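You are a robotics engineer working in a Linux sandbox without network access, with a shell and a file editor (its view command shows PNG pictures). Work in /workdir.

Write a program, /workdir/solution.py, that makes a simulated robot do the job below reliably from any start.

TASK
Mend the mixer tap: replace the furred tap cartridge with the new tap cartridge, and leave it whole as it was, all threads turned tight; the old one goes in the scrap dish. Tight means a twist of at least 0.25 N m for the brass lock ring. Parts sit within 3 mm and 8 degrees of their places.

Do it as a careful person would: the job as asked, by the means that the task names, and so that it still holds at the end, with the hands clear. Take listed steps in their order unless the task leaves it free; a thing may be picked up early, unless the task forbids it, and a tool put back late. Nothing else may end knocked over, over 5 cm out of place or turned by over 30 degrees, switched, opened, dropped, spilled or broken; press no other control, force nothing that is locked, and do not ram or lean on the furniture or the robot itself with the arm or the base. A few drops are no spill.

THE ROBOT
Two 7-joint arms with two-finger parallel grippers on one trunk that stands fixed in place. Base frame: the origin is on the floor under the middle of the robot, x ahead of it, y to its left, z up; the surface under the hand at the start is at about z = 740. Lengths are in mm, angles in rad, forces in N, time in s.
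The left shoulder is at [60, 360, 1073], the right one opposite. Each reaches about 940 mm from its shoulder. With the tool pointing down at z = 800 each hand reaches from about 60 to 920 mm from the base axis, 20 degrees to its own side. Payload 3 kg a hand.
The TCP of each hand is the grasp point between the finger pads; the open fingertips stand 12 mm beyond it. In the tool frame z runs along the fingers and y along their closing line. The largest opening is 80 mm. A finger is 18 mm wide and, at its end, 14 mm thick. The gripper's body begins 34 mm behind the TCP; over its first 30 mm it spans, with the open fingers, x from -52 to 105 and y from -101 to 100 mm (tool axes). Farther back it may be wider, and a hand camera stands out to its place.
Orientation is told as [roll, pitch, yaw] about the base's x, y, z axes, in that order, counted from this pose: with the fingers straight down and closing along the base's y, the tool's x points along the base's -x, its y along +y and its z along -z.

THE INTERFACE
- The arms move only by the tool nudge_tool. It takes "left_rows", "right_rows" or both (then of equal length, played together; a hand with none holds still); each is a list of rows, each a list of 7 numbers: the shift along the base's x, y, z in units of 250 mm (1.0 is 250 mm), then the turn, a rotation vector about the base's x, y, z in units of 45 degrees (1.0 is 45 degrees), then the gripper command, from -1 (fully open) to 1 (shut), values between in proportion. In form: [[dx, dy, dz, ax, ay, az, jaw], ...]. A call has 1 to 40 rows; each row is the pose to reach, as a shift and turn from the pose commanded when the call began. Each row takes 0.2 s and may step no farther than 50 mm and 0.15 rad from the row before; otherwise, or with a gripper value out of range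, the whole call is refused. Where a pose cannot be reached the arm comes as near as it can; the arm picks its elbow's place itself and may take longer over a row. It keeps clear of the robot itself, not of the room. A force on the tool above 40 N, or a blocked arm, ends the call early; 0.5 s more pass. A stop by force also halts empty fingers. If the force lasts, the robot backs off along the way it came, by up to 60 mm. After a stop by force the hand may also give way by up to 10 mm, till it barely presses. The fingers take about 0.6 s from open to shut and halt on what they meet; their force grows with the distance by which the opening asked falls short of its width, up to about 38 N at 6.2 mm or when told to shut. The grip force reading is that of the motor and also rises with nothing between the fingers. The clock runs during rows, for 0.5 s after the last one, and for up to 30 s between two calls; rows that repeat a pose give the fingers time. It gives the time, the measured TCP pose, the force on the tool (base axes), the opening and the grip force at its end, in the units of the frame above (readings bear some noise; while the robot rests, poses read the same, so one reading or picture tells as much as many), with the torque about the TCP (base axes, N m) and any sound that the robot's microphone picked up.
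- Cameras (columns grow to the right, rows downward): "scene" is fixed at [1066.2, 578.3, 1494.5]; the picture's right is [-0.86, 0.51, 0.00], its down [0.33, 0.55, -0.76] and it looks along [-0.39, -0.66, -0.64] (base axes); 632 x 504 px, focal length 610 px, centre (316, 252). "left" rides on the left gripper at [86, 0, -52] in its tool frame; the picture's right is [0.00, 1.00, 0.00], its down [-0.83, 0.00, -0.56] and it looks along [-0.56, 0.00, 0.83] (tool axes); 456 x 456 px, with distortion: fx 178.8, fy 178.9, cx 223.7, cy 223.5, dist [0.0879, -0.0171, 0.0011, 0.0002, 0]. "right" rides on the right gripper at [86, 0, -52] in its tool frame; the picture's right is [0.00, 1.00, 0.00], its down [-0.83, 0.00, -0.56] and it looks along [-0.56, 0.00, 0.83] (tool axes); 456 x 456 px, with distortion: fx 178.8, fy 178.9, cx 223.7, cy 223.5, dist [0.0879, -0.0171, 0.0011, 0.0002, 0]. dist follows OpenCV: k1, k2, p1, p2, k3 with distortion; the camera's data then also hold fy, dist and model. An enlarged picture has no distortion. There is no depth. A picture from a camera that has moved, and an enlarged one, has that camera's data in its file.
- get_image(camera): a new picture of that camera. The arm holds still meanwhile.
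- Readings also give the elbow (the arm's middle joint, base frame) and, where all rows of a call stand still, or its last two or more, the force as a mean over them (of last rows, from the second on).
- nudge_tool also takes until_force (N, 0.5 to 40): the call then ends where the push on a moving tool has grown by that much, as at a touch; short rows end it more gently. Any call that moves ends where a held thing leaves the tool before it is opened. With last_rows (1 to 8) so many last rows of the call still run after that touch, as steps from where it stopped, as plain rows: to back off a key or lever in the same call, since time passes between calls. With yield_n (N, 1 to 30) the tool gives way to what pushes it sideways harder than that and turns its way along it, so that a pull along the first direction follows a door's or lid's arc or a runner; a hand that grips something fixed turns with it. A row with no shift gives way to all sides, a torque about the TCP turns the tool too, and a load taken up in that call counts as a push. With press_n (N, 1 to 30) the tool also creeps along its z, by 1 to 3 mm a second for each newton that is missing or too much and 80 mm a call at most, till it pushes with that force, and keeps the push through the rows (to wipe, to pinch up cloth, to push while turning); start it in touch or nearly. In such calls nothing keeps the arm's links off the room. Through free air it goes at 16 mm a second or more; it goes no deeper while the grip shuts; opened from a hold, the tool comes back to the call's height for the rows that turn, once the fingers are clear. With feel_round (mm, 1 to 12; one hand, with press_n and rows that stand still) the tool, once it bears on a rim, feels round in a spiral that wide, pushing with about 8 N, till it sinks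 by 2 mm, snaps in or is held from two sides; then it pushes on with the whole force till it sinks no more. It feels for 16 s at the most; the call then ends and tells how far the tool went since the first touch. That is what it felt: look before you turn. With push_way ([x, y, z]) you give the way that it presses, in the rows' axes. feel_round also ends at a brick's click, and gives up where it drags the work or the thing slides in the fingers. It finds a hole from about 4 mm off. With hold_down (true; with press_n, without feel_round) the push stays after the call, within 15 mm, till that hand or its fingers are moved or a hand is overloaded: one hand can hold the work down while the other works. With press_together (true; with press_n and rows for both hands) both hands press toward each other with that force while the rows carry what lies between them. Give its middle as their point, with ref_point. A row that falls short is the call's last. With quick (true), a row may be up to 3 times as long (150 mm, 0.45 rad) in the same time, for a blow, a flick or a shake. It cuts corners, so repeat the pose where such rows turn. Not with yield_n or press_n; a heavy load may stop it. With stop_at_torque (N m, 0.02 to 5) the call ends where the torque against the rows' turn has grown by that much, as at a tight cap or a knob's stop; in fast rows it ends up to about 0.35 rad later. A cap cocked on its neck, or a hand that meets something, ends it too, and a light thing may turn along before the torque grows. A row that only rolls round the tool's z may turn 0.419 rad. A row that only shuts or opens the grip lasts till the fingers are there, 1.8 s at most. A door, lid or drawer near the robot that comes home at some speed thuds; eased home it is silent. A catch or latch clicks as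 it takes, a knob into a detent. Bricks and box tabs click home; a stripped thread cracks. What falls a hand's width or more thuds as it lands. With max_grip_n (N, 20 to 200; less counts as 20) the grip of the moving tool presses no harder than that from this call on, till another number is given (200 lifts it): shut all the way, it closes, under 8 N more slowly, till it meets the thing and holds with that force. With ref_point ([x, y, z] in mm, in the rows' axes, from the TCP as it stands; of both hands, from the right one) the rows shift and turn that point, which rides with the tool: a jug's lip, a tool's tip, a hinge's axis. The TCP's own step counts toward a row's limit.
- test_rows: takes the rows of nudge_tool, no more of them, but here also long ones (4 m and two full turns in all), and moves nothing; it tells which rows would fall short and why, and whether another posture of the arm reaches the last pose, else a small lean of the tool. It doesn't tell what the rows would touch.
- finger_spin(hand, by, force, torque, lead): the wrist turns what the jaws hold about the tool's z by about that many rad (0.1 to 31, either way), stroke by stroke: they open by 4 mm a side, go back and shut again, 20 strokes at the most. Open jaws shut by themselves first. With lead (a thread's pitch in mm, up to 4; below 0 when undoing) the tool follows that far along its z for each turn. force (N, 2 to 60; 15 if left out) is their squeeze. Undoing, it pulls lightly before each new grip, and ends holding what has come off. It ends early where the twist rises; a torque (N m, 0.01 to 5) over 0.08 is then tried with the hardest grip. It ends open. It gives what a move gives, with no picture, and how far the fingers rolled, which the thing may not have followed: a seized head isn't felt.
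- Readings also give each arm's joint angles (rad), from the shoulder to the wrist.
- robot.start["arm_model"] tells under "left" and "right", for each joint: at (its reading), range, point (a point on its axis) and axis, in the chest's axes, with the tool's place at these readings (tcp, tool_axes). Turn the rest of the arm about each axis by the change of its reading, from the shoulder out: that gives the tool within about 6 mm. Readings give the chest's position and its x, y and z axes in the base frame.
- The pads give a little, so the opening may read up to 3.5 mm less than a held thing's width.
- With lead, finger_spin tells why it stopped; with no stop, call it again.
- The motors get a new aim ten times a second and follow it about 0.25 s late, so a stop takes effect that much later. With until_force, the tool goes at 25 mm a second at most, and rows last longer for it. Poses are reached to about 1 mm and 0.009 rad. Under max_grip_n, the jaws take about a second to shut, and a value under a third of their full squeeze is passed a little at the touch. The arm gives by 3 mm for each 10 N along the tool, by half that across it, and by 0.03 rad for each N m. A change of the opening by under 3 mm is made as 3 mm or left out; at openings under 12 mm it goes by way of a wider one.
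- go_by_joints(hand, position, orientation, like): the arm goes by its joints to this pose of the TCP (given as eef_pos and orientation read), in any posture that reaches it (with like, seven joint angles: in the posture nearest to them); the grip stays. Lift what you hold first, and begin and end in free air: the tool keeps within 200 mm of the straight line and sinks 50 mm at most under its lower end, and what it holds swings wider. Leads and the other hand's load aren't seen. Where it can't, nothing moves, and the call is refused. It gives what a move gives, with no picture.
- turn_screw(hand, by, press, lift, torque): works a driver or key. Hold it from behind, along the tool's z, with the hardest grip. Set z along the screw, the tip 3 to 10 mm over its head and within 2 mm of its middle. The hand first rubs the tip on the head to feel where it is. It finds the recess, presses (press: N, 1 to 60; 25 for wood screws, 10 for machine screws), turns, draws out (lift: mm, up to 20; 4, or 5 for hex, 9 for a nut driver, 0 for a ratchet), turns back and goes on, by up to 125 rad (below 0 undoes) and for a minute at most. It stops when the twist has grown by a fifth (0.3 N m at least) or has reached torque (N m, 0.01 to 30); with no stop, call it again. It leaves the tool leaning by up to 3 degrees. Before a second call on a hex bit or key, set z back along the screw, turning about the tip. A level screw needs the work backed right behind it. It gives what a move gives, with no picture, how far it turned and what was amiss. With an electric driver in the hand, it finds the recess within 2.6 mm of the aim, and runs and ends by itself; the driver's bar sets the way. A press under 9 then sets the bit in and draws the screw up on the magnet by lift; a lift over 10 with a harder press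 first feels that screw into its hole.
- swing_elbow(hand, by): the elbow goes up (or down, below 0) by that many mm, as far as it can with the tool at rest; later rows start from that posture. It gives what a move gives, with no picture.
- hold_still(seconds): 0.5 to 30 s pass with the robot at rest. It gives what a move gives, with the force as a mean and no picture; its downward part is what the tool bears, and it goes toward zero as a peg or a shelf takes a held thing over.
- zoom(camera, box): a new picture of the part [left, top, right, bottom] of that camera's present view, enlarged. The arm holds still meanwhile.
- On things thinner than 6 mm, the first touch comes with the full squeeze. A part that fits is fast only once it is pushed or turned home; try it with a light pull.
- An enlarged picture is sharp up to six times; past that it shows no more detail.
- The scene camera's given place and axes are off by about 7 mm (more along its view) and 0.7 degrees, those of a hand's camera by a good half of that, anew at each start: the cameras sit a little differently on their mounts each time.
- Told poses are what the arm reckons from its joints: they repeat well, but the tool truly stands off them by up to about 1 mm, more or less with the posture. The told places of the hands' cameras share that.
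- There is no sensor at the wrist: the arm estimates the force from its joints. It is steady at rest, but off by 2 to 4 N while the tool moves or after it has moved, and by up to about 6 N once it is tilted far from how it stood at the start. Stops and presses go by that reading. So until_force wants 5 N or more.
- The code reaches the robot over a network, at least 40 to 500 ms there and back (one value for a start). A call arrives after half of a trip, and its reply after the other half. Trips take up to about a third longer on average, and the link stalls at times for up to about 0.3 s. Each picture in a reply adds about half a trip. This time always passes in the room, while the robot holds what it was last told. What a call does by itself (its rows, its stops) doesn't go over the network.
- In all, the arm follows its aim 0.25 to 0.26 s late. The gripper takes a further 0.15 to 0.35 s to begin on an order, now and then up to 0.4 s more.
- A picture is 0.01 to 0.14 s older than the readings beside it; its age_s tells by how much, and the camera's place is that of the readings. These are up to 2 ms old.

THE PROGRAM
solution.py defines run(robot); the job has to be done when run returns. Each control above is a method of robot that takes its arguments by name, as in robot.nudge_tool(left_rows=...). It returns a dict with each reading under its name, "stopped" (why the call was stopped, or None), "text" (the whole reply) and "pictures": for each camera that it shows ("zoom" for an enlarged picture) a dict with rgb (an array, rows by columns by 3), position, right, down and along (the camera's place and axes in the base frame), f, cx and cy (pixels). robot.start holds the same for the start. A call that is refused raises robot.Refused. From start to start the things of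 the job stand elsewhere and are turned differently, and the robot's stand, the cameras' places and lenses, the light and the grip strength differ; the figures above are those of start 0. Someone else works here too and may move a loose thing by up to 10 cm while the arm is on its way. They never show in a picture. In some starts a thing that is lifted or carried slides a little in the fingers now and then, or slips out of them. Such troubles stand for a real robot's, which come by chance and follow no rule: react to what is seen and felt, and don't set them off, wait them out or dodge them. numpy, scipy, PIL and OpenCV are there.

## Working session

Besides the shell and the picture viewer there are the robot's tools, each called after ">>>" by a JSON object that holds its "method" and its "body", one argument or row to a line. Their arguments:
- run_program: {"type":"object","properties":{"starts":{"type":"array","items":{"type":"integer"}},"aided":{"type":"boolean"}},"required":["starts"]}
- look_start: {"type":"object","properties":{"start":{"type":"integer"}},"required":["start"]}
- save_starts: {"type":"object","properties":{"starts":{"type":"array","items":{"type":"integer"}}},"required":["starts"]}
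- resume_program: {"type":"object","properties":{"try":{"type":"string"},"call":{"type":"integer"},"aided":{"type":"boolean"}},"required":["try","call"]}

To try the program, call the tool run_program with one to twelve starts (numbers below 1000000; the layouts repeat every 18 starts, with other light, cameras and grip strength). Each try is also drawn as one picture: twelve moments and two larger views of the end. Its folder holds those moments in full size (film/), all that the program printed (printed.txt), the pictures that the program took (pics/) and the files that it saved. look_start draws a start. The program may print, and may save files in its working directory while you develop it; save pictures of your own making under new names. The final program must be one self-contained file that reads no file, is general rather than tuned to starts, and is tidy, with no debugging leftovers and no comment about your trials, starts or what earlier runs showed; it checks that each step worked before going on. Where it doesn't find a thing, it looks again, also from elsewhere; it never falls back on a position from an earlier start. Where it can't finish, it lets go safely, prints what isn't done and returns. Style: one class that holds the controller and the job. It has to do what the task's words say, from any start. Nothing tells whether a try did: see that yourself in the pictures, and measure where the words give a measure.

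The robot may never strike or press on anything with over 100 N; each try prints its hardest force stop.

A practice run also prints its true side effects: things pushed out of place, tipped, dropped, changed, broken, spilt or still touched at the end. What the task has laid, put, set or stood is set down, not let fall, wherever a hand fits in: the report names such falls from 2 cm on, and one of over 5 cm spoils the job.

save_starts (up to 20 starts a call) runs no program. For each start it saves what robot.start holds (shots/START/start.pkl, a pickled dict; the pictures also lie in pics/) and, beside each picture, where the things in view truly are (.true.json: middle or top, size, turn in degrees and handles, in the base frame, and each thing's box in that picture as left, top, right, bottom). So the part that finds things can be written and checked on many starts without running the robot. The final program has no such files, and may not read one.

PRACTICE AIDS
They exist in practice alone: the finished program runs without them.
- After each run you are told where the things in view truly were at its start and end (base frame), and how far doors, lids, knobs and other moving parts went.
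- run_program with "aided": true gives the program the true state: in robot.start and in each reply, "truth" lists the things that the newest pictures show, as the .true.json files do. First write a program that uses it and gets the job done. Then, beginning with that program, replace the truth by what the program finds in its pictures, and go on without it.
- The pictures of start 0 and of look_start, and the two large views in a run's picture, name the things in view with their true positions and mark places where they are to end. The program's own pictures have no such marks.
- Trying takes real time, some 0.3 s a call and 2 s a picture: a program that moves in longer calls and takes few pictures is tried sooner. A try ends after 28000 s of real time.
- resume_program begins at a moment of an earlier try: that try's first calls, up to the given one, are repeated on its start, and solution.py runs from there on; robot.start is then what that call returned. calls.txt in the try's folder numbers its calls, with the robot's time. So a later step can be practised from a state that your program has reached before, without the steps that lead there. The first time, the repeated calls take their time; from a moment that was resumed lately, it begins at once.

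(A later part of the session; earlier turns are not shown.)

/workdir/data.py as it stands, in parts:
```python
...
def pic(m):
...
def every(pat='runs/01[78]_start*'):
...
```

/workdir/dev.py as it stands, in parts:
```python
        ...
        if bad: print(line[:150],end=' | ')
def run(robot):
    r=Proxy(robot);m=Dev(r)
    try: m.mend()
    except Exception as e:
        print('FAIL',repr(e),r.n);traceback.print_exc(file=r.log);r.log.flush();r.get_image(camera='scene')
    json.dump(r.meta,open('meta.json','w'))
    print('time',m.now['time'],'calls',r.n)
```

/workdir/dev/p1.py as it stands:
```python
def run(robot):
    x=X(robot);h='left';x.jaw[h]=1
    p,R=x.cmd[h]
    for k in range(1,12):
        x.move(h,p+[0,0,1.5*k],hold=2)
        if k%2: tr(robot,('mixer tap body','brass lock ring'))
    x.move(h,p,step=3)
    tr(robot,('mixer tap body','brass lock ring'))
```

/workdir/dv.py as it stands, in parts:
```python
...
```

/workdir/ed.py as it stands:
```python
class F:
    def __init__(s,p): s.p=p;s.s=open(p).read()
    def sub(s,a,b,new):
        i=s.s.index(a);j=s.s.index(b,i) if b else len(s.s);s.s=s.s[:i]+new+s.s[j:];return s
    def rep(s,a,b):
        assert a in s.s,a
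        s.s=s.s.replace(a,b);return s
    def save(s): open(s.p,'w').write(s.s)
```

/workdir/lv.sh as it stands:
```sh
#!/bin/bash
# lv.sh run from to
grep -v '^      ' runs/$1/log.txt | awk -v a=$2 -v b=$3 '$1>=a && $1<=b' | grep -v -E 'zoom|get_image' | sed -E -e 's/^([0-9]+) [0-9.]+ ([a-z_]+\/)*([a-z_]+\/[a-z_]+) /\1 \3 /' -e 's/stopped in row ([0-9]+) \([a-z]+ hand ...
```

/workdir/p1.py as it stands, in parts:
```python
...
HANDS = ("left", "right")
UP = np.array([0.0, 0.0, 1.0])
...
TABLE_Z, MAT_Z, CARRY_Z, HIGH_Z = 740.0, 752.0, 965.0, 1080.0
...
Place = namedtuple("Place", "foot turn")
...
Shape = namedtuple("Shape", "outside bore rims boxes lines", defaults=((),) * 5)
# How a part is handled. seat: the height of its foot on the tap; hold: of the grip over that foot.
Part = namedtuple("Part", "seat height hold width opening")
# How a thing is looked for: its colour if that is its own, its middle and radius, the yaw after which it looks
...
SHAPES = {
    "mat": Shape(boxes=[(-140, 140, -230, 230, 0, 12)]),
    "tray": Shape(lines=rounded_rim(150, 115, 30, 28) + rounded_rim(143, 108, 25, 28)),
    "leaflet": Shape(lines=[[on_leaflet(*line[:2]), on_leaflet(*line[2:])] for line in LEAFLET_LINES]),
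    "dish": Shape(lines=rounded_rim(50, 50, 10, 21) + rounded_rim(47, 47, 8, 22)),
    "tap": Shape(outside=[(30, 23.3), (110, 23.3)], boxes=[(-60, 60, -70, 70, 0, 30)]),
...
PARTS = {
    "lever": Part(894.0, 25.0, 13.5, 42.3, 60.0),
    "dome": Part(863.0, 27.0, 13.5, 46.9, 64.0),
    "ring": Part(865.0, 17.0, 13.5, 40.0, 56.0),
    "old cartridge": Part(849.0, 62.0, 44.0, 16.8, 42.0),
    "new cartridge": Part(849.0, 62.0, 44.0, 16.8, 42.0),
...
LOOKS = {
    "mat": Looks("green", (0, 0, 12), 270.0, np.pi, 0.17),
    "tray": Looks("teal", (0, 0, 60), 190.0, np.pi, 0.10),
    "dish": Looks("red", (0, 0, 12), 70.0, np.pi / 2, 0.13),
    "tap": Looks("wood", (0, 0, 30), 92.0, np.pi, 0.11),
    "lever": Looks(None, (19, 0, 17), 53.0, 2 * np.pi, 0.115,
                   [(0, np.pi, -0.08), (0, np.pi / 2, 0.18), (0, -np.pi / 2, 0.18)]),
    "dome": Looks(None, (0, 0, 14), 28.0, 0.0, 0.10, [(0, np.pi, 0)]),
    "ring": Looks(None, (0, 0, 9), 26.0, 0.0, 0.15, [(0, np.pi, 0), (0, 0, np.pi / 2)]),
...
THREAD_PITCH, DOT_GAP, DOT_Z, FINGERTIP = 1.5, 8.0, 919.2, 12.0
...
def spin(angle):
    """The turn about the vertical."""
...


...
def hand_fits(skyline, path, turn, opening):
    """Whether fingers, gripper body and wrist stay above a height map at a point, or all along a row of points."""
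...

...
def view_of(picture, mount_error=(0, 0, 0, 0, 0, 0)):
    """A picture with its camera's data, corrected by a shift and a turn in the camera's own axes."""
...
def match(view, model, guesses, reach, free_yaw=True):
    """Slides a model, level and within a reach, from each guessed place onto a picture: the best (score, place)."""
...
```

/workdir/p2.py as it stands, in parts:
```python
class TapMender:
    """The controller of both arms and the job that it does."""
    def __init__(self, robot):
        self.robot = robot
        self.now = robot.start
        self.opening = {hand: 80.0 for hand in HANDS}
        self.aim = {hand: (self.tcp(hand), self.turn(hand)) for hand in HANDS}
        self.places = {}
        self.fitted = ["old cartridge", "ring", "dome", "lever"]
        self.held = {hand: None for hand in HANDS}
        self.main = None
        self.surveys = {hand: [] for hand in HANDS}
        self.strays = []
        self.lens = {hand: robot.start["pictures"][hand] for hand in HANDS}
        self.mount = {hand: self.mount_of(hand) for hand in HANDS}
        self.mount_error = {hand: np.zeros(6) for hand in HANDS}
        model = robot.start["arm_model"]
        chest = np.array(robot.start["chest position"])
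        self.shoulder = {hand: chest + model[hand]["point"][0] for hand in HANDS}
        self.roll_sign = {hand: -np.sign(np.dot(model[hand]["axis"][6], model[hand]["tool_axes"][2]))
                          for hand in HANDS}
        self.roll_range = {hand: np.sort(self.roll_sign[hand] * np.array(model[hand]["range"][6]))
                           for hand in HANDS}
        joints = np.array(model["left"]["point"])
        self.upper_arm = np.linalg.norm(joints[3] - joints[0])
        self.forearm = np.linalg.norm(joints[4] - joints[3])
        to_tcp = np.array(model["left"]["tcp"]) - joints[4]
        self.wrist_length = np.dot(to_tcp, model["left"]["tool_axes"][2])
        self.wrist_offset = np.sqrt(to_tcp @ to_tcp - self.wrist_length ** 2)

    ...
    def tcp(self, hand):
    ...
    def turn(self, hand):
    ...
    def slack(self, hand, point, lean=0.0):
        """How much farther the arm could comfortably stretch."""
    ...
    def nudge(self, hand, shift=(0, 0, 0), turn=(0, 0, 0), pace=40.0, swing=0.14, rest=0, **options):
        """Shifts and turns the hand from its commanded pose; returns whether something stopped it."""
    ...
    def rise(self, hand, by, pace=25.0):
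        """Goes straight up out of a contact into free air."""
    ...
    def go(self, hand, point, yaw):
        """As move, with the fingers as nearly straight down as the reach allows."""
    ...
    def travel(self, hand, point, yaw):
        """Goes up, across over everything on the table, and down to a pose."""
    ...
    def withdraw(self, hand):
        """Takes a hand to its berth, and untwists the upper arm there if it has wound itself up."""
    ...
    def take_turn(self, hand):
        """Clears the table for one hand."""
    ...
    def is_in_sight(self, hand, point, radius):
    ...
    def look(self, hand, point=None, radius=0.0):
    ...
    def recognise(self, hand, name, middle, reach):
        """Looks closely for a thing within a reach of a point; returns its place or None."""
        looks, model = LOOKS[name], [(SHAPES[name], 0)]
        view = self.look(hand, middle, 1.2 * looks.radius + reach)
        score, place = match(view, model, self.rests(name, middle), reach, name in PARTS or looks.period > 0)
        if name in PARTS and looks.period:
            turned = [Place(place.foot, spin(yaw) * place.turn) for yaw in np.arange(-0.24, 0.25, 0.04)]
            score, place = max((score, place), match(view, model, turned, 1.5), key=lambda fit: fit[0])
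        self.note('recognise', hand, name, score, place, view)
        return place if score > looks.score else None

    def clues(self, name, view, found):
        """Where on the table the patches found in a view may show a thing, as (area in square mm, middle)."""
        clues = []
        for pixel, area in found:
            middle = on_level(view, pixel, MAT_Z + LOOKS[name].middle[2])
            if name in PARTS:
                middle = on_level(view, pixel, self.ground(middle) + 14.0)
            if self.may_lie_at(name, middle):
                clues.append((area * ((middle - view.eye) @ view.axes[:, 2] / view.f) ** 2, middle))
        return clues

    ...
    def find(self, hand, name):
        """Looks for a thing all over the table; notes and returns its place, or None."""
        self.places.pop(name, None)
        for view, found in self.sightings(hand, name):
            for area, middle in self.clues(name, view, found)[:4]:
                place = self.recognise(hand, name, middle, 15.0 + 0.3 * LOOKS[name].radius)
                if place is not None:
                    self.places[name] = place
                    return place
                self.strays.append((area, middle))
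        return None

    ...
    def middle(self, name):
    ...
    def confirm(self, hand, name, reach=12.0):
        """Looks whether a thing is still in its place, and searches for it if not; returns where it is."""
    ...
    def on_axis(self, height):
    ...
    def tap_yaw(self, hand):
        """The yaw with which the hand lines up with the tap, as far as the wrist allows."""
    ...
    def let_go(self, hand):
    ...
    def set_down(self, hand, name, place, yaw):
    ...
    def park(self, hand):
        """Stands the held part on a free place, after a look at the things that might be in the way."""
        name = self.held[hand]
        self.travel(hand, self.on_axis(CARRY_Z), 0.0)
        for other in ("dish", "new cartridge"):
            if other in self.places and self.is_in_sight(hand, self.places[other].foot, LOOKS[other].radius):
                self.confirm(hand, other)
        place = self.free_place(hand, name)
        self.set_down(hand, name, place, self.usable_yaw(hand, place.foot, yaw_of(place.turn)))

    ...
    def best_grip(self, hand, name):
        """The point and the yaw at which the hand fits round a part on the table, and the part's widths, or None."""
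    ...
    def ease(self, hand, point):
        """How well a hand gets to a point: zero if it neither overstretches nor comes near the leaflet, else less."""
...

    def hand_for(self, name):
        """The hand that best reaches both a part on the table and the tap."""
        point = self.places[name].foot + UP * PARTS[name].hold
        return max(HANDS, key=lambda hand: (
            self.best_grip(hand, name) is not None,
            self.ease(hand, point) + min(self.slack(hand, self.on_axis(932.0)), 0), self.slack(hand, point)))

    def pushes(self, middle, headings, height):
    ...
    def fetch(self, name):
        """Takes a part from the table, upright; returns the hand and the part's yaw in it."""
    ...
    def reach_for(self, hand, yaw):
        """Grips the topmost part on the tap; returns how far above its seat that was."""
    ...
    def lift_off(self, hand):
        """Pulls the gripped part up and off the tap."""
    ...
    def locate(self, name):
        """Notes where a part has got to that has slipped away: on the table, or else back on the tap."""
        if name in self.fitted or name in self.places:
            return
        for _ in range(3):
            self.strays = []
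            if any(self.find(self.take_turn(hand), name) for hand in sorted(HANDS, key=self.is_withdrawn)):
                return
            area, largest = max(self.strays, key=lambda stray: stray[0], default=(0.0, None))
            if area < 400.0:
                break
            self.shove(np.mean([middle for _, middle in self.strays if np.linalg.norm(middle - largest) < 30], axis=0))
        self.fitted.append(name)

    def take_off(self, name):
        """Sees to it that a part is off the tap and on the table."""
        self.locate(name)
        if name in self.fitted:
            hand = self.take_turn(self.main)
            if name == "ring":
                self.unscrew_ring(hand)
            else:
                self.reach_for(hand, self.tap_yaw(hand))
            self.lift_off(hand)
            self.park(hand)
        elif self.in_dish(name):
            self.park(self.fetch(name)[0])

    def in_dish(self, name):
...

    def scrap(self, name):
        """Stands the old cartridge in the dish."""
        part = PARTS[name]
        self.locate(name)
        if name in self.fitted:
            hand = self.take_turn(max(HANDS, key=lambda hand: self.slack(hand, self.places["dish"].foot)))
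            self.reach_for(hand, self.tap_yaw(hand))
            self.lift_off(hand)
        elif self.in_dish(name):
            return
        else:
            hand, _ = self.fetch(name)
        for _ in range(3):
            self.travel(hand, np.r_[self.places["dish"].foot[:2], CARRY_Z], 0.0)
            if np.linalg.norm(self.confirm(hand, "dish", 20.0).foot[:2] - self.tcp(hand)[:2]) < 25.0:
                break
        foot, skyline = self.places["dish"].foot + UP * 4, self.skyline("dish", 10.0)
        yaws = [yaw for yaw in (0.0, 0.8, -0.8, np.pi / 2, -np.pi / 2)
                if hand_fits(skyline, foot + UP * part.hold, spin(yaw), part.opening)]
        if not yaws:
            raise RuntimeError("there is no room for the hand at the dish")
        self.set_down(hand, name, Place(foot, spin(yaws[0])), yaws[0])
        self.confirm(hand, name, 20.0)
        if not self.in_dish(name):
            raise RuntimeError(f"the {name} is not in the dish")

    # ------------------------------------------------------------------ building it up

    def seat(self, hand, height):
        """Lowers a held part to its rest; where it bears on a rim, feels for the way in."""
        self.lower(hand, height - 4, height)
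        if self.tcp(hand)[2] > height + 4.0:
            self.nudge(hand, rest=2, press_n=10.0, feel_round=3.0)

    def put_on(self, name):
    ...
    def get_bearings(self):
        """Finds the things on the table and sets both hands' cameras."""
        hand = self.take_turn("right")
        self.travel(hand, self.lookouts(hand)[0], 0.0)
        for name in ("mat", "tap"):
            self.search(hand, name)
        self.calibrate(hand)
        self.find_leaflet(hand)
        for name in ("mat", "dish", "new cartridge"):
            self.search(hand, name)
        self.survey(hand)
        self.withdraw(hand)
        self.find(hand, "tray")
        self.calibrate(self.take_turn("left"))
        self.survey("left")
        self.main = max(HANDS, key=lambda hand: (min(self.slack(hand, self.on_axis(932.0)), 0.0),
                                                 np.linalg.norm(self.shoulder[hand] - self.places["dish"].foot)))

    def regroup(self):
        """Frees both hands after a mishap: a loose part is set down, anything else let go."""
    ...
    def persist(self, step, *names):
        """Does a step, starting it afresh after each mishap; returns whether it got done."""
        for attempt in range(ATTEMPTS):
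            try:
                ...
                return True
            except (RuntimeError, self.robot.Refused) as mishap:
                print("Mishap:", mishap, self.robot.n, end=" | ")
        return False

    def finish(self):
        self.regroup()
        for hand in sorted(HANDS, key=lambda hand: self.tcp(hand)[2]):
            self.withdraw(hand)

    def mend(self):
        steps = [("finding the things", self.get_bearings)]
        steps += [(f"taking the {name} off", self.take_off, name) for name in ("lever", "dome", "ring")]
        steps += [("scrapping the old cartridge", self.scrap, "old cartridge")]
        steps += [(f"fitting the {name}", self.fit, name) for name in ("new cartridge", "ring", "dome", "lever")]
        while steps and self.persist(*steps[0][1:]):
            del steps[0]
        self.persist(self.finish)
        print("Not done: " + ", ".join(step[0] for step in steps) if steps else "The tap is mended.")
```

```bash
cd /workdir && cp solution.py keep_030.py && ./lv.sh 030_start317 240 372 150 | grep -E "NOTE|shove|slipped|left the|close_in|hand_over" | cut -c1-170 | head -60; grep '^      ' runs/030_start317/log.txt | grep -o "('chrome ', [^)]*)" | uniq | tail -22 | tr '\n' ' '
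```

```text
240 close_in/lower r 8 [-0.0,-0.0,-22.0] 0.0 {'until_force': 6.0} -> [687.9,-43.3,765.5] [0.0,0.0,1.573] F [-1.3,1.2,1.1] Tz 0.18 w 63.7 g 0.0 el 1187
251 NOTE recognise dome 0.22 [769.1 -42.3 779.4] yaw 0.3 up -1.0 err [-3.9 -0.3] 0.0
255 NOTE recognise dome 0.09 [771.8 -42.1 779.4] yaw -6.9 up -1.0 err [-1.2 -0.1] 0.0
260 NOTE recognise dome 0.22 [769.4 -42.4 779.4] yaw 2.8 up -1.0 err [-3.6 -0.4] 0.0
264 NOTE recognise dome 0.09 [771.8 -41.9 779.4] yaw -2.0 up -1.0 err [-1.2  0.1] 0.0
269 NOTE recognise dome 0.22 [769.3 -42.4 779.4] yaw 2.0 up -1.0 err [-3.7 -0.4] 0.0
273 NOTE recognise dome 0.09 [771.5 -42.  779.4] yaw -0.0 up -1.0 err [-1.5 -0. ] 0.0
278 NOTE recognise dome 0.21 [769.  -42.2 779.4] yaw 1.8 up -1.0 err [-4.  -0.2] 0.0
282 NOTE recognise dome 0.09 [771.7 -42.  779.4] yaw -2.4 up -1.0 err [-1.3  0. ] 0.0
287 NOTE recognise dome 0.22 [769.  -42.5 779.4] yaw 0.6 up -1.0 err [-4.  -0.5] 0.0
291 NOTE recognise dome 0.09 [771.6 -42.1 779.4] yaw 1.4 up -1.0 err [-1.4 -0.1] 0.0
296 NOTE recognise dome 0.22 [769.2 -42.4 779.4] yaw 1.5 up -1.0 err [-3.8 -0.4] 0.0
302 shove/lower r 17 [-0.0,-0.0,-50.0] 0.0 {'until_force': 6.0} -> [751.8,1.1,768.2] [-0.003,0.0,1.96] F [2.0,0.3,2.5] Tz 0.0 w 0.0 g 32.8 el 1098.9 
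303 pick_up/shove r 15 [22.2,-53.6,0.0] 0.0 {'until_force': 12.0} -> [773.2,-51.5,768.4] [-0.003,0.0,1.96] F [0.3,0.4,2.1] Tz -0.08 w 0.0 g 33.0 el 11
304 pick_up/shove r 1 [-2.3,5.5,-0.0] 0.0  -> [770.6,-46.3,768.3] [-0.003,0.0,1.96] F [-0.2,-0.4,1.9] Tz -0.01 w 0.0 g 33.2 el 1106.3 
305 shove/rise r 4 [0.0,0.0,80.0] 0.0  -> [770.3,-46.9,847.5] [-0.002,0.0,1.96] F [-1.5,0.9,2.0] Tz 0.01 w 0.0 g 32.6 el 1152.0 
312 NOTE recognise dome 0.22 [785.3 -81.5 779.4] yaw 3.0 up -1.0 err [-3.7 -0.5] 0.0
316 NOTE recognise dome 0.08 [787.6 -81.2 779.4] yaw 1.6 up -1.0 err [-1.4 -0.2] 0.0
321 NOTE recognise dome 0.22 [784.9 -81.2 779.4] yaw 1.0 up -1.0 err [-4.1 -0.2] 0.0
325 NOTE recognise dome 0.11 [788.3 -81.5 779.4] yaw 0.0 up -1.0 err [-0.7 -0.5] 0.0
327 close_in/move r 1 [0.0,0.0,-36.0] 0.0  -> [788.1,-81.8,802.0] [0.004,-0.002,0.004] F [-0.1,1.8,1.9] Tz 0.1 w 64.0 g 0.0 el 1133.0 
328 close_in/lower r 8 [-0.0,-0.0,-22.0] 0.0 {'until_force': 6.0} -> [788.0,-82.7,780.9] [0.002,-0.004,0.004] F [-1.3,0.7,2.0] Tz 0.03 w 64.0 g 0.1 el
334 hand_over/move r 12 [0.0,100.0,0.0] 0.0  -> [519.9,-1.1,1179.7] [1.573,0.004,-0.007] F [1.4,0.5,-0.7] Tz 0.07 w 45.4 g 43.2 el 1394.1 
336 hand_over/move l 12 [0.0,-180.0,0.0] 0.0  -> [520.1,83.3,1179.7] [1.864,-1.569,2.852] F [0.5,0.3,-0.9] Tz -0.12 w 64.3 g 0.1 el 1396.9 
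337 fetch/hand_over l 14 [-0.0,-70.0,-0.0] 0.0  -> [519.4,13.2,1179.3] [1.206,-1.57,-2.775] F [0.9,-0.1,0.0] Tz -0.19 w 64.3 g 0.0 el 1394.9 
340 hand_over/move l 3 [0.0,100.0,0.0] 0.0  -> [518.9,112.8,1179.9] [1.03,-1.571,-2.597] F [-0.5,-1.7,1.3] Tz -0.04 w 46.1 g 44.0 el 1397.0 
341 hand_over/move l 12 [0.0,150.0,0.0] 0.0  -> [520.1,263.1,1180.1] [0.009,0.0,-1.566] F [2.4,1.4,1.6] Tz 0.02 w 46.1 g 44.4 el 1399.1 
342 hand_over/move r 12 [0.0,-200.0,0.0] -0.0  -> [519.8,-200.8,1180.7] [0.0,-0.004,-0.013] F [-0.8,1.3,1.3] Tz -0.07 w 61.4 g 0.1 el 1398.0 
346 NOTE recognise dish 0.33 [638.5 253.5 752. ] yaw -0.1 up 1.0 err [-0.5 -1.5] -0.1
353 NOTE recognise dome 0.13 [773.3 196.5 752. ] yaw 3.9 up 1.0 err [ 0.3 -0.5] 0.0
355 close_in/move l 1 [0.0,0.0,-36.0] 0.0  -> [773.2,196.2,787.4] [0.0,0.0,-1.569] F [-0.5,2.7,1.3] Tz -0.06 w 65.0 g 0.1 el 1190.0 
356 close_in/lower l 8 [-0.0,-0.0,-22.0] 0.0 {'until_force': 6.0} -> [772.7,196.3,765.4] [0.0,0.0,-1.569] F [-0.2,0.2,2.7] Tz 0.07 w 65.0 g 0.0 el 117
361 NOTE block tap 0.39 [673.5  89.3 752. ] yaw -0.3 up 1.0 err [ 0.9 -0.7] -0.3
362 NOTE top tap 0.22 [672.2  89.5 752. ] yaw -0.3 up 1.0 err [-0.4 -0.5] -0.3
363 NOTE hand dome 0.17 slide 0.5 tilt 0.0 true -0.2 tilt 0
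('chrome ', [674.0, 90.0, 877.0], 90.0, 0) ('chrome ', [674.0, 90.0, 965.0], 91.0, 0) ('chrome ', [674.0, 89.0, 965.0], 91.0, 0) ('chrome ', [740.0, -42.0, 765.0], -179.0, 0) ('chrome ', [691.0, -43.0, 765.0], -179.0, 0) ('chrome ', [689.0, -44.0, 765.0], -179.0, 0) ('chrome ', [773.0, -42.0, 765.0], 0.0, 180) ('chrome ', [789.0, -81.0, 765.0], -5.0, 180) ('chrome ', [673.0, 91.0, 965.0], 101.0, 0) ('chrome ', [773.0, 197.0, 765.0], 11.0, 0) ('chrome ', [670.0, 91.0, 964.0], 101.0, 0) ('chrome ', [671.0, 91.0, 965.0], 101.0, 0) ('chrome ', [673.0, 90.0, 877.0], 101.0, 0) 
```

```bash
cd /workdir && grep -E "NOTE recognise new" runs/030_start322/log.txt | cut -c1-170; grep '^      ' runs/030_start322/log.txt | grep -o "('new tap', [^)]*)" | uniq | head -12 | tr '\n' ' '
```

```text
26 NOTE recognise new cartridge 0.15 [ 613.8 -161.4  752.4] yaw -104.4 up 0.0 err [ 5.8 32.6] -0.4
150 NOTE recognise new cartridge 0.16 [ 615.9 -165.   752.4] yaw -103.5 up 0.0 err [ 7.9 29. ] 0.5
181 NOTE recognise new cartridge 0.22 [ 714.  -101.3  752. ] yaw 81.5 up 1.0 err [-1.   0.7] 0.5
('new tap', [608.0, -194.0, 752.0], 166.0, 90) ('new tap', [673.0, 89.0, 948.0], 81.0, 1) ('new tap', [715.0, -102.0, 783.0], 171.0, 0) ('new tap', [672.0, 89.0, 952.0], 90.0, 1) ('new tap', [672.0, 89.0, 880.0], 89.0, 0) ('new tap', [671.0, 89.0, 880.0], 89.0, 0) 
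```

```bash
cd /workdir && python3 t9.py 030_start317:251,255,325,353 && python3 t11.py 'runs/030*'
```

```text
('dome', 'over', 'false') 1 [0.02 0.02 0.02 0.02 0.02]
('dome', 'over', 'hit') 15 [0.08 0.09 0.21 0.22 0.22]
('dome', 'up', 'false') 1 [0.02 0.02 0.02 0.02 0.02]
('dome', 'up', 'hit') 17 [0.09 0.1  0.13 0.18 0.27]
('lever', 'up', 'hit') 8 [0.18 0.19 0.21 0.24 0.25]
('new cartridge', 'side', 'hit') 2 [0.15 0.15 0.15 0.16 0.16]
('new cartridge', 'up', 'hit') 33 [0.17 0.21 0.26 0.3  0.32]
('old cartridge', 'up', 'hit') 8 [0.17 0.18 0.18 0.2  0.2 ]
('ring', 'up', 'hit') 8 [0.25 0.25 0.34 0.38 0.39]
```

View /workdir/tmp/a.png

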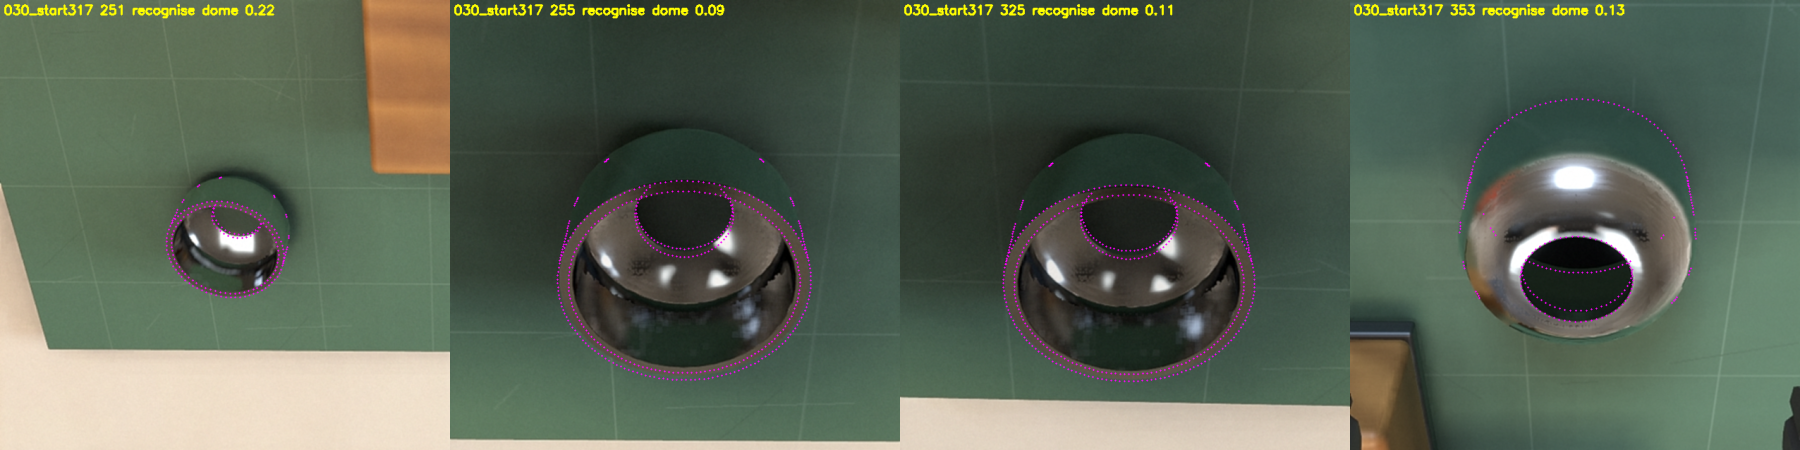

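```bash
cd /workdir && cat > t15.py <<'EOF'
# score of stored part recognitions at reduced magnification
from dv import *
import sys,collections
from multiprocessing import Pool
N={'lever':'tap lever','dome':'chrome dome','ring':'brass lock ring','old cartridge':'furred tap cartridge','new cartridge':'new tap cartridge'}
def shrink(v,k):
    if k>=1: return v
    n=int(round(len(v.rgb)*k));k=n/len(v.rgb)
    return v._replace(rgb=cv2.resize(v.rgb,(n,n),interpolation=cv2.INTER_AREA),f=v.f*k,centre=(v.centre+.5)*k-.5)
def job(m):
    name=m['tag'][10:];pl=Place(np.array(m['place'][0]),Rotation.from_rotvec(m['place'][1]));t=m['T'].get(N[name])
    up=pl.turn.apply(UP)[2];cls='up' if up>.7 else 'over' if up<-.7 else 'side'
    c=pl.foot+pl.turn.apply([26.5*(name=='lever'),0,PARTS[name].height/2])
    d=np.linalg.norm((c-t['centre'])[:2]) if t else 999
    kind='false' if d>30 else 'hit' if d<8 and abs(t['tilt']-np.degrees(np.arccos(np.clip(up,-1,1))))<10 else 'near'
    v=view_of(pic(m),np.array(m['fix']));ppm=v.f/np.linalg.norm(pl.foot-v.eye);out=[]
    for cap in (99,3.0,2.2):
        w=shrink(v,cap/ppm);s,p=match(w,[(SHAPES[name],0)],[pl],12.0);c=p.foot+p.turn.apply([26.5*(name=='lever'),0,PARTS[name].height/2])
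        out+=[s,np.linalg.norm((c-t['centre'])[:2]) if t else 0]
    return (name,cls,kind),[ppm]+out
if __name__=='__main__':
    ms=[m for m in every('runs/030*')+every('runs/029*')[::3]+every('runs/024*') if m['tag'] and m['tag'].startswith('recognise') and m['tag'][10:] in N and (m['tag'][10:]=='dome' or m['n']%3==0)]
    print(len(ms));R=collections.defaultdict(list)
    for k,v in Pool(2).map(job,ms): R[k].append(v)
    for k in sorted(R):
        v=np.array(R[k]);print(k,len(v),'ppm',v[:,0].max().round(1),*[f"| {np.percentile(v[:,i],[0,50,100]).round(2)} e{np.median(v[:,i+1]):.1f}" for i in(1,3,5)])
EOF
OMP_NUM_THREADS=1 timeout 560 python3 t15.py
```

```text
404
('dome', 'over', 'false') 3 ppm 5.6 | [0.04 0.04 0.05] e67.5 | [0.04 0.04 0.05] e67.5 | [0.04 0.04 0.05] e67.5
('dome', 'over', 'hit') 15 ppm 5.4 | [0.08 0.21 0.22] e3.6 | [0.17 0.21 0.22] e3.6 | [0.15 0.2  0.22] e3.6
('dome', 'over', 'near') 1 ppm 2.2 | [0.06 0.06 0.06] e25.1 | [0.06 0.06 0.06] e25.1 | [0.05 0.05 0.05] e25.0
('dome', 'side', 'false') 147 ppm 5.3 | [0.03 0.07 0.16] e161.6 | [0.03 0.07 0.16] e158.5 | [0.03 0.07 0.18] e158.6
('dome', 'side', 'near') 27 ppm 5.1 | [0.05 0.07 0.12] e4.5 | [0.06 0.07 0.12] e4.5 | [0.06 0.08 0.14] e4.4
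('dome', 'up', 'false') 21 ppm 4.5 | [0.02 0.06 0.07] e365.4 | [0.02 0.06 0.07] e365.4 | [0.02 0.06 0.07] e365.4
('dome', 'up', 'hit') 34 ppm 4.7 | [0.09 0.14 0.28] e1.0 | [0.12 0.15 0.28] e1.0 | [0.08 0.14 0.27] e1.0
('lever', 'over', 'false') 8 ppm 2.6 | [0.06 0.07 0.08] e112.9 | [0.06 0.07 0.08] e112.9 | [0.06 0.07 0.08] e112.1
('lever', 'over', 'near') 4 ppm 3.9 | [0.04 0.06 0.14] e25.8 | [0.04 0.06 0.14] e25.8 | [0.04 0.06 0.14] e25.8
('lever', 'side', 'false') 6 ppm 2.6 | [0.08 0.09 0.13] e182.1 | [0.08 0.09 0.13] e182.1 | [0.08 0.09 0.14] e182.1
('lever', 'up', 'hit') 5 ppm 4.7 | [0.17 0.22 0.23] e0.5 | [0.19 0.22 0.26] e0.5 | [0.19 0.21 0.24] e0.5
('new cartridge', 'side', 'false') 1 ppm 3.8 | [0.05 0.05 0.05] e52.7 | [0.04 0.04 0.04] e52.7 | [0.03 0.03 0.03] e52.0
('new cartridge', 'side', 'hit') 7 ppm 4.6 | [0.11 0.15 0.16] e0.9 | [0.11 0.16 0.19] e1.0 | [0.1  0.16 0.17] e0.9
('new cartridge', 'side', 'near') 12 ppm 2.4 | [0.05 0.08 0.1 ] e2.0 | [0.05 0.08 0.1 ] e2.0 | [0.05 0.08 0.1 ] e2.5
('new cartridge', 'up', 'hit') 31 ppm 3.8 | [0.17 0.26 0.3 ] e0.8 | [0.17 0.26 0.3 ] e0.8 | [0.15 0.24 0.29] e0.9
('old cartridge', 'side', 'false') 6 ppm 2.7 | [0.03 0.05 0.08] e0.0 | [0.03 0.05 0.08] e0.0 | [0.03 0.05 0.08] e0.0
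('old cartridge', 'side', 'near') 3 ppm 2.8 | [0.04 0.05 0.05] e15.6 | [0.04 0.05 0.05] e15.6 | [0.04 0.05 0.05] e15.7
('old cartridge', 'up', 'false') 1 ppm 2.6 | [0.03 0.03 0.03] e0.0 | [0.03 0.03 0.03] e0.0 | [0.03 0.03 0.03] e0.0
('old cartridge', 'up', 'hit') 7 ppm 3.7 | [0.17 0.2  0.23] e0.5 | [0.16 0.2  0.21] e0.5 | [0.15 0.16 0.18] e0.5
('ring', 'over', 'false') 2 ppm 2.4 | [0.07 0.07 0.07] e0.0 | [0.07 0.07 0.07] e0.0 | [0.07 0.07 0.07] e0.0
('ring', 'side', 'false') 47 ppm 5.9 | [0.02 0.08 0.26] e0.0 | [0.01 0.08 0.26] e0.0 | [0.02 0.08 0.27] e0.0
('ring', 'side', 'hit') 1 ppm 2.5 | [0.2 0.2 0.2] e0.7 | [0.2 0.2 0.2] e0.7 | [0.2 0.2 0.2] e0.7
('ring', 'side', 'near') 6 ppm 2.8 | [0.06 0.11 0.14] e8.3 | [0.06 0.11 0.14] e8.3 | [0.05 0.11 0.16] e8.4
('ring', 'up', 'hit') 7 ppm 5.2 | [0.28 0.38 0.4 ] e1.0 | [0.32 0.4  0.44] e0.9 | [0.32 0.39 0.46] e1.0
('ring', 'up', 'near') 2 ppm 2.5 | [0.05 0.06 0.06] e5.4 | [0.05 0.06 0.06] e5.4 | [0.06 0.06 0.06] e5.5
```

```bash
cd /workdir && python3 - <<'EOF'
from ed import F
a=F('p1.py')
a.rep('0.0, 0.10, [(0, np.pi, 0)]),','0.0, 0.085, [(0, np.pi, 0)]),')
a.rep('''# How a part is handled. seat: the height of its foot on the tap; hold: of the grip over that foot.
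Part = namedtuple("Part", "seat height hold width opening")''','''# How a part is handled. layer: how many others lie under it on the tap; seat: the height of its foot there;
# hold: that of the grip over its foot; width: what the shut fingers read; opening: that with which they come.
Part = namedtuple("Part", "layer seat height hold width opening")''')
for n,l in(('lever',3),('dome',2),('ring',1),('old cartridge',0),('new cartridge',0)): a.rep(f'"{n}": Part(',f'"{n}": Part({l}, ')
a.save()
b=F('p2.py')
b.rep('view = self.look(hand, middle, 1.2 * looks.radius + reach)','view = self.look(hand, middle, max(1.2 * looks.radius + reach, 72.0))')
b.rep('''        self.main = None
''','')
b.rep('''        self.main = max(HANDS, key=lambda hand: (min(self.slack(hand, self.on_axis(932.0)), 0.0),
                                                 np.linalg.norm(self.shoulder[hand] - self.places["dish"].foot)))
''','')
b.rep('self.take_turn(self.main)','self.take_turn(self.hand_for_tap())')
b.rep('''    def hand_for(self, name):''','''    def tap_slack(self, hand):
        return min(self.slack(hand, self.on_axis(932.0)), 0.0)

    def hand_for_tap(self):
        """The hand that reaches the tap upright; of two, the one that need not carry things over the dish."""
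        dish = self.places["dish"].foot
        return max(HANDS, key=lambda hand: (self.tap_slack(hand), np.linalg.norm(self.shoulder[hand] - dish)))

    def hand_for(self, name):''')
b.rep('''        return max(HANDS, key=lambda hand: (
            self.best_grip(hand, name) is not None,
            self.ease(hand, point) + min(self.slack(hand, self.on_axis(932.0)), 0), self.slack(hand, point)))
''','''        return max(HANDS, key=lambda hand: (self.best_grip(hand, name) is not None,
                                            self.ease(hand, point) + self.tap_slack(hand), self.slack(hand, point)))
''')
b.rep('''        self.places.pop(name, None)
        for view, found''','''        if name in PARTS:
            self.places.pop(name, None)
        for view, found''')
b.rep('''            if other in self.places and self.is_in_sight(hand, self.places[other].foot, LOOKS[other].radius):
                self.confirm(hand, other)
''','''            if other in self.places and self.is_in_sight(hand, self.middle(other), LOOKS[other].radius):
                if not self.recognise(hand, other, self.middle(other), 12.0):
                    self.find(hand, other)
''')
b.rep('''        self.fitted.append(name)

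    def take_off''','''        if len(self.fitted) != PARTS[name].layer:
            raise RuntimeError(f"the {name} is nowhere to be seen")
        self.fitted.append(name)

    def take_off''')
b.sub('    def scrap(self','    # ------------------------------------------------------------------ building','''    def hand_for_dish(self):
        return max(HANDS, key=lambda hand: self.slack(hand, self.places["dish"].foot))

    def over_dish(self, hand):
        """Goes over the dish, wherever it stands by now."""
        for _ in range(3):
            self.travel(hand, np.r_[self.places["dish"].foot[:2], CARRY_Z], 0.0)
            if np.linalg.norm(self.confirm(hand, "dish", 20.0).foot[:2] - self.tcp(hand)[:2]) < 25.0:
                return
        raise RuntimeError("the dish does not stay in its place")

    def is_scrapped(self, name):
        """Looks whether a part that is off the tap lies in the dish."""
        if self.in_dish(name):
            hand = self.take_turn(self.hand_for_dish())
            self.over_dish(hand)
            self.confirm(hand, name, 20.0)
        return self.in_dish(name)

    def scrap(self, name):
        """Sees to it that a part stands in the dish."""
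        part = PARTS[name]
        self.locate(name)
        if name in self.fitted:
            hand = self.take_turn(self.hand_for_dish())
            self.reach_for(hand, self.tap_yaw(hand))
            self.lift_off(hand)
        elif self.is_scrapped(name):
            return
        else:
            hand, _ = self.fetch(name)
        self.over_dish(hand)
        foot, skyline = self.places["dish"].foot + UP * 4, self.skyline("dish", 10.0)
        yaws = [yaw for yaw in (0.0, 0.8, -0.8, np.pi / 2, -np.pi / 2)
                if hand_fits(skyline, foot + UP * part.hold, spin(yaw), part.opening)]
        if not yaws:
            raise RuntimeError("there is no room for the hand at the dish")
        self.set_down(hand, name, Place(foot, spin(yaws[0])), yaws[0])
        if not self.is_scrapped(name):
            raise RuntimeError(f"the {name} is not in the dish")

''')
b.rep('''            except (RuntimeError, self.robot.Refused) as mishap:
                print("Mishap:", mishap, self.robot.n, end=" | ")''','''            except Exception as mishap:
                print("Mishap:", mishap, self.robot.n, type(mishap).__name__ * (type(mishap) != RuntimeError), end=" | ")''')
b.sub('    def finish(self)',None,'''    def finish(self):
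        self.regroup()
        for hand in sorted(HANDS, key=lambda hand: self.tcp(hand)[2]):
            self.withdraw(hand)

    def unload(self):
        """Lowers whatever a hand still holds till it rests on something, and lets go."""
        for hand in HANDS:
            if self.held[hand]:
                self.nudge(hand, UP * (TABLE_Z + FINGERTIP - self.tcp(hand)[2]), pace=10.0, until_force=6.0)
                self.let_go(hand)
                self.rise(hand, 100)

    def mend(self):
        steps = [("finding the things", self.get_bearings)]
        steps += [(f"taking the {name} off", self.take_off, name) for name in ("lever", "dome", "ring")]
        steps += [("scrapping the old cartridge", self.scrap, "old cartridge")]
        steps += [(f"fitting the {name}", self.fit, name) for name in ("new cartridge", "ring", "dome", "lever")]
        steps += [("making sure that the old cartridge is still in the dish", self.scrap, "old cartridge")]
        while steps and self.persist(*steps[0][1:]):
            del steps[0]
        if not self.persist(self.finish):
            self.persist(self.unload)
        print("Not done: " + ", ".join(step[0] for step in steps) if steps else "The tap is mended.")
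''')
b.save()
EOF
cat > mkfinal.py <<'EOF'
import re
s=open('p1.py').read()+open('p2.py').read()
s=re.sub(r'^ *self\.note\(.*\n','',s,flags=re.M)
s=re.sub(r'^ *(if stopped: )?print\((name, "pressed"|"turned").*\n','',s,flags=re.M)
s=re.sub(r'print\("Mishap:", mishap, .*','print("Mishap:", mishap)',s)
s+='\n\ndef run(robot):\n    TapMender(robot).mend()\n'
open('solution.py','w').write(s)
compile(s,'solution.py','exec')
print(len(s.split('\n')),'lines; long:',[i+1 for i,l in enumerate(s.split('\n')) if len(l)>120]);print(re.findall(r'print\(.*',s))
EOF
python3 mkfinal.py; python3 -m pyflakes solution.py; grep -n "self.main" p2.py dev.py lab.py
```

```text
1390 lines; long: []
['print("Mishap:", mishap)', 'print("Not done: " + ", ".join(step[0] for step in steps) if steps else "The tap is mended.")']
python3.13: No module named pyflakes
```

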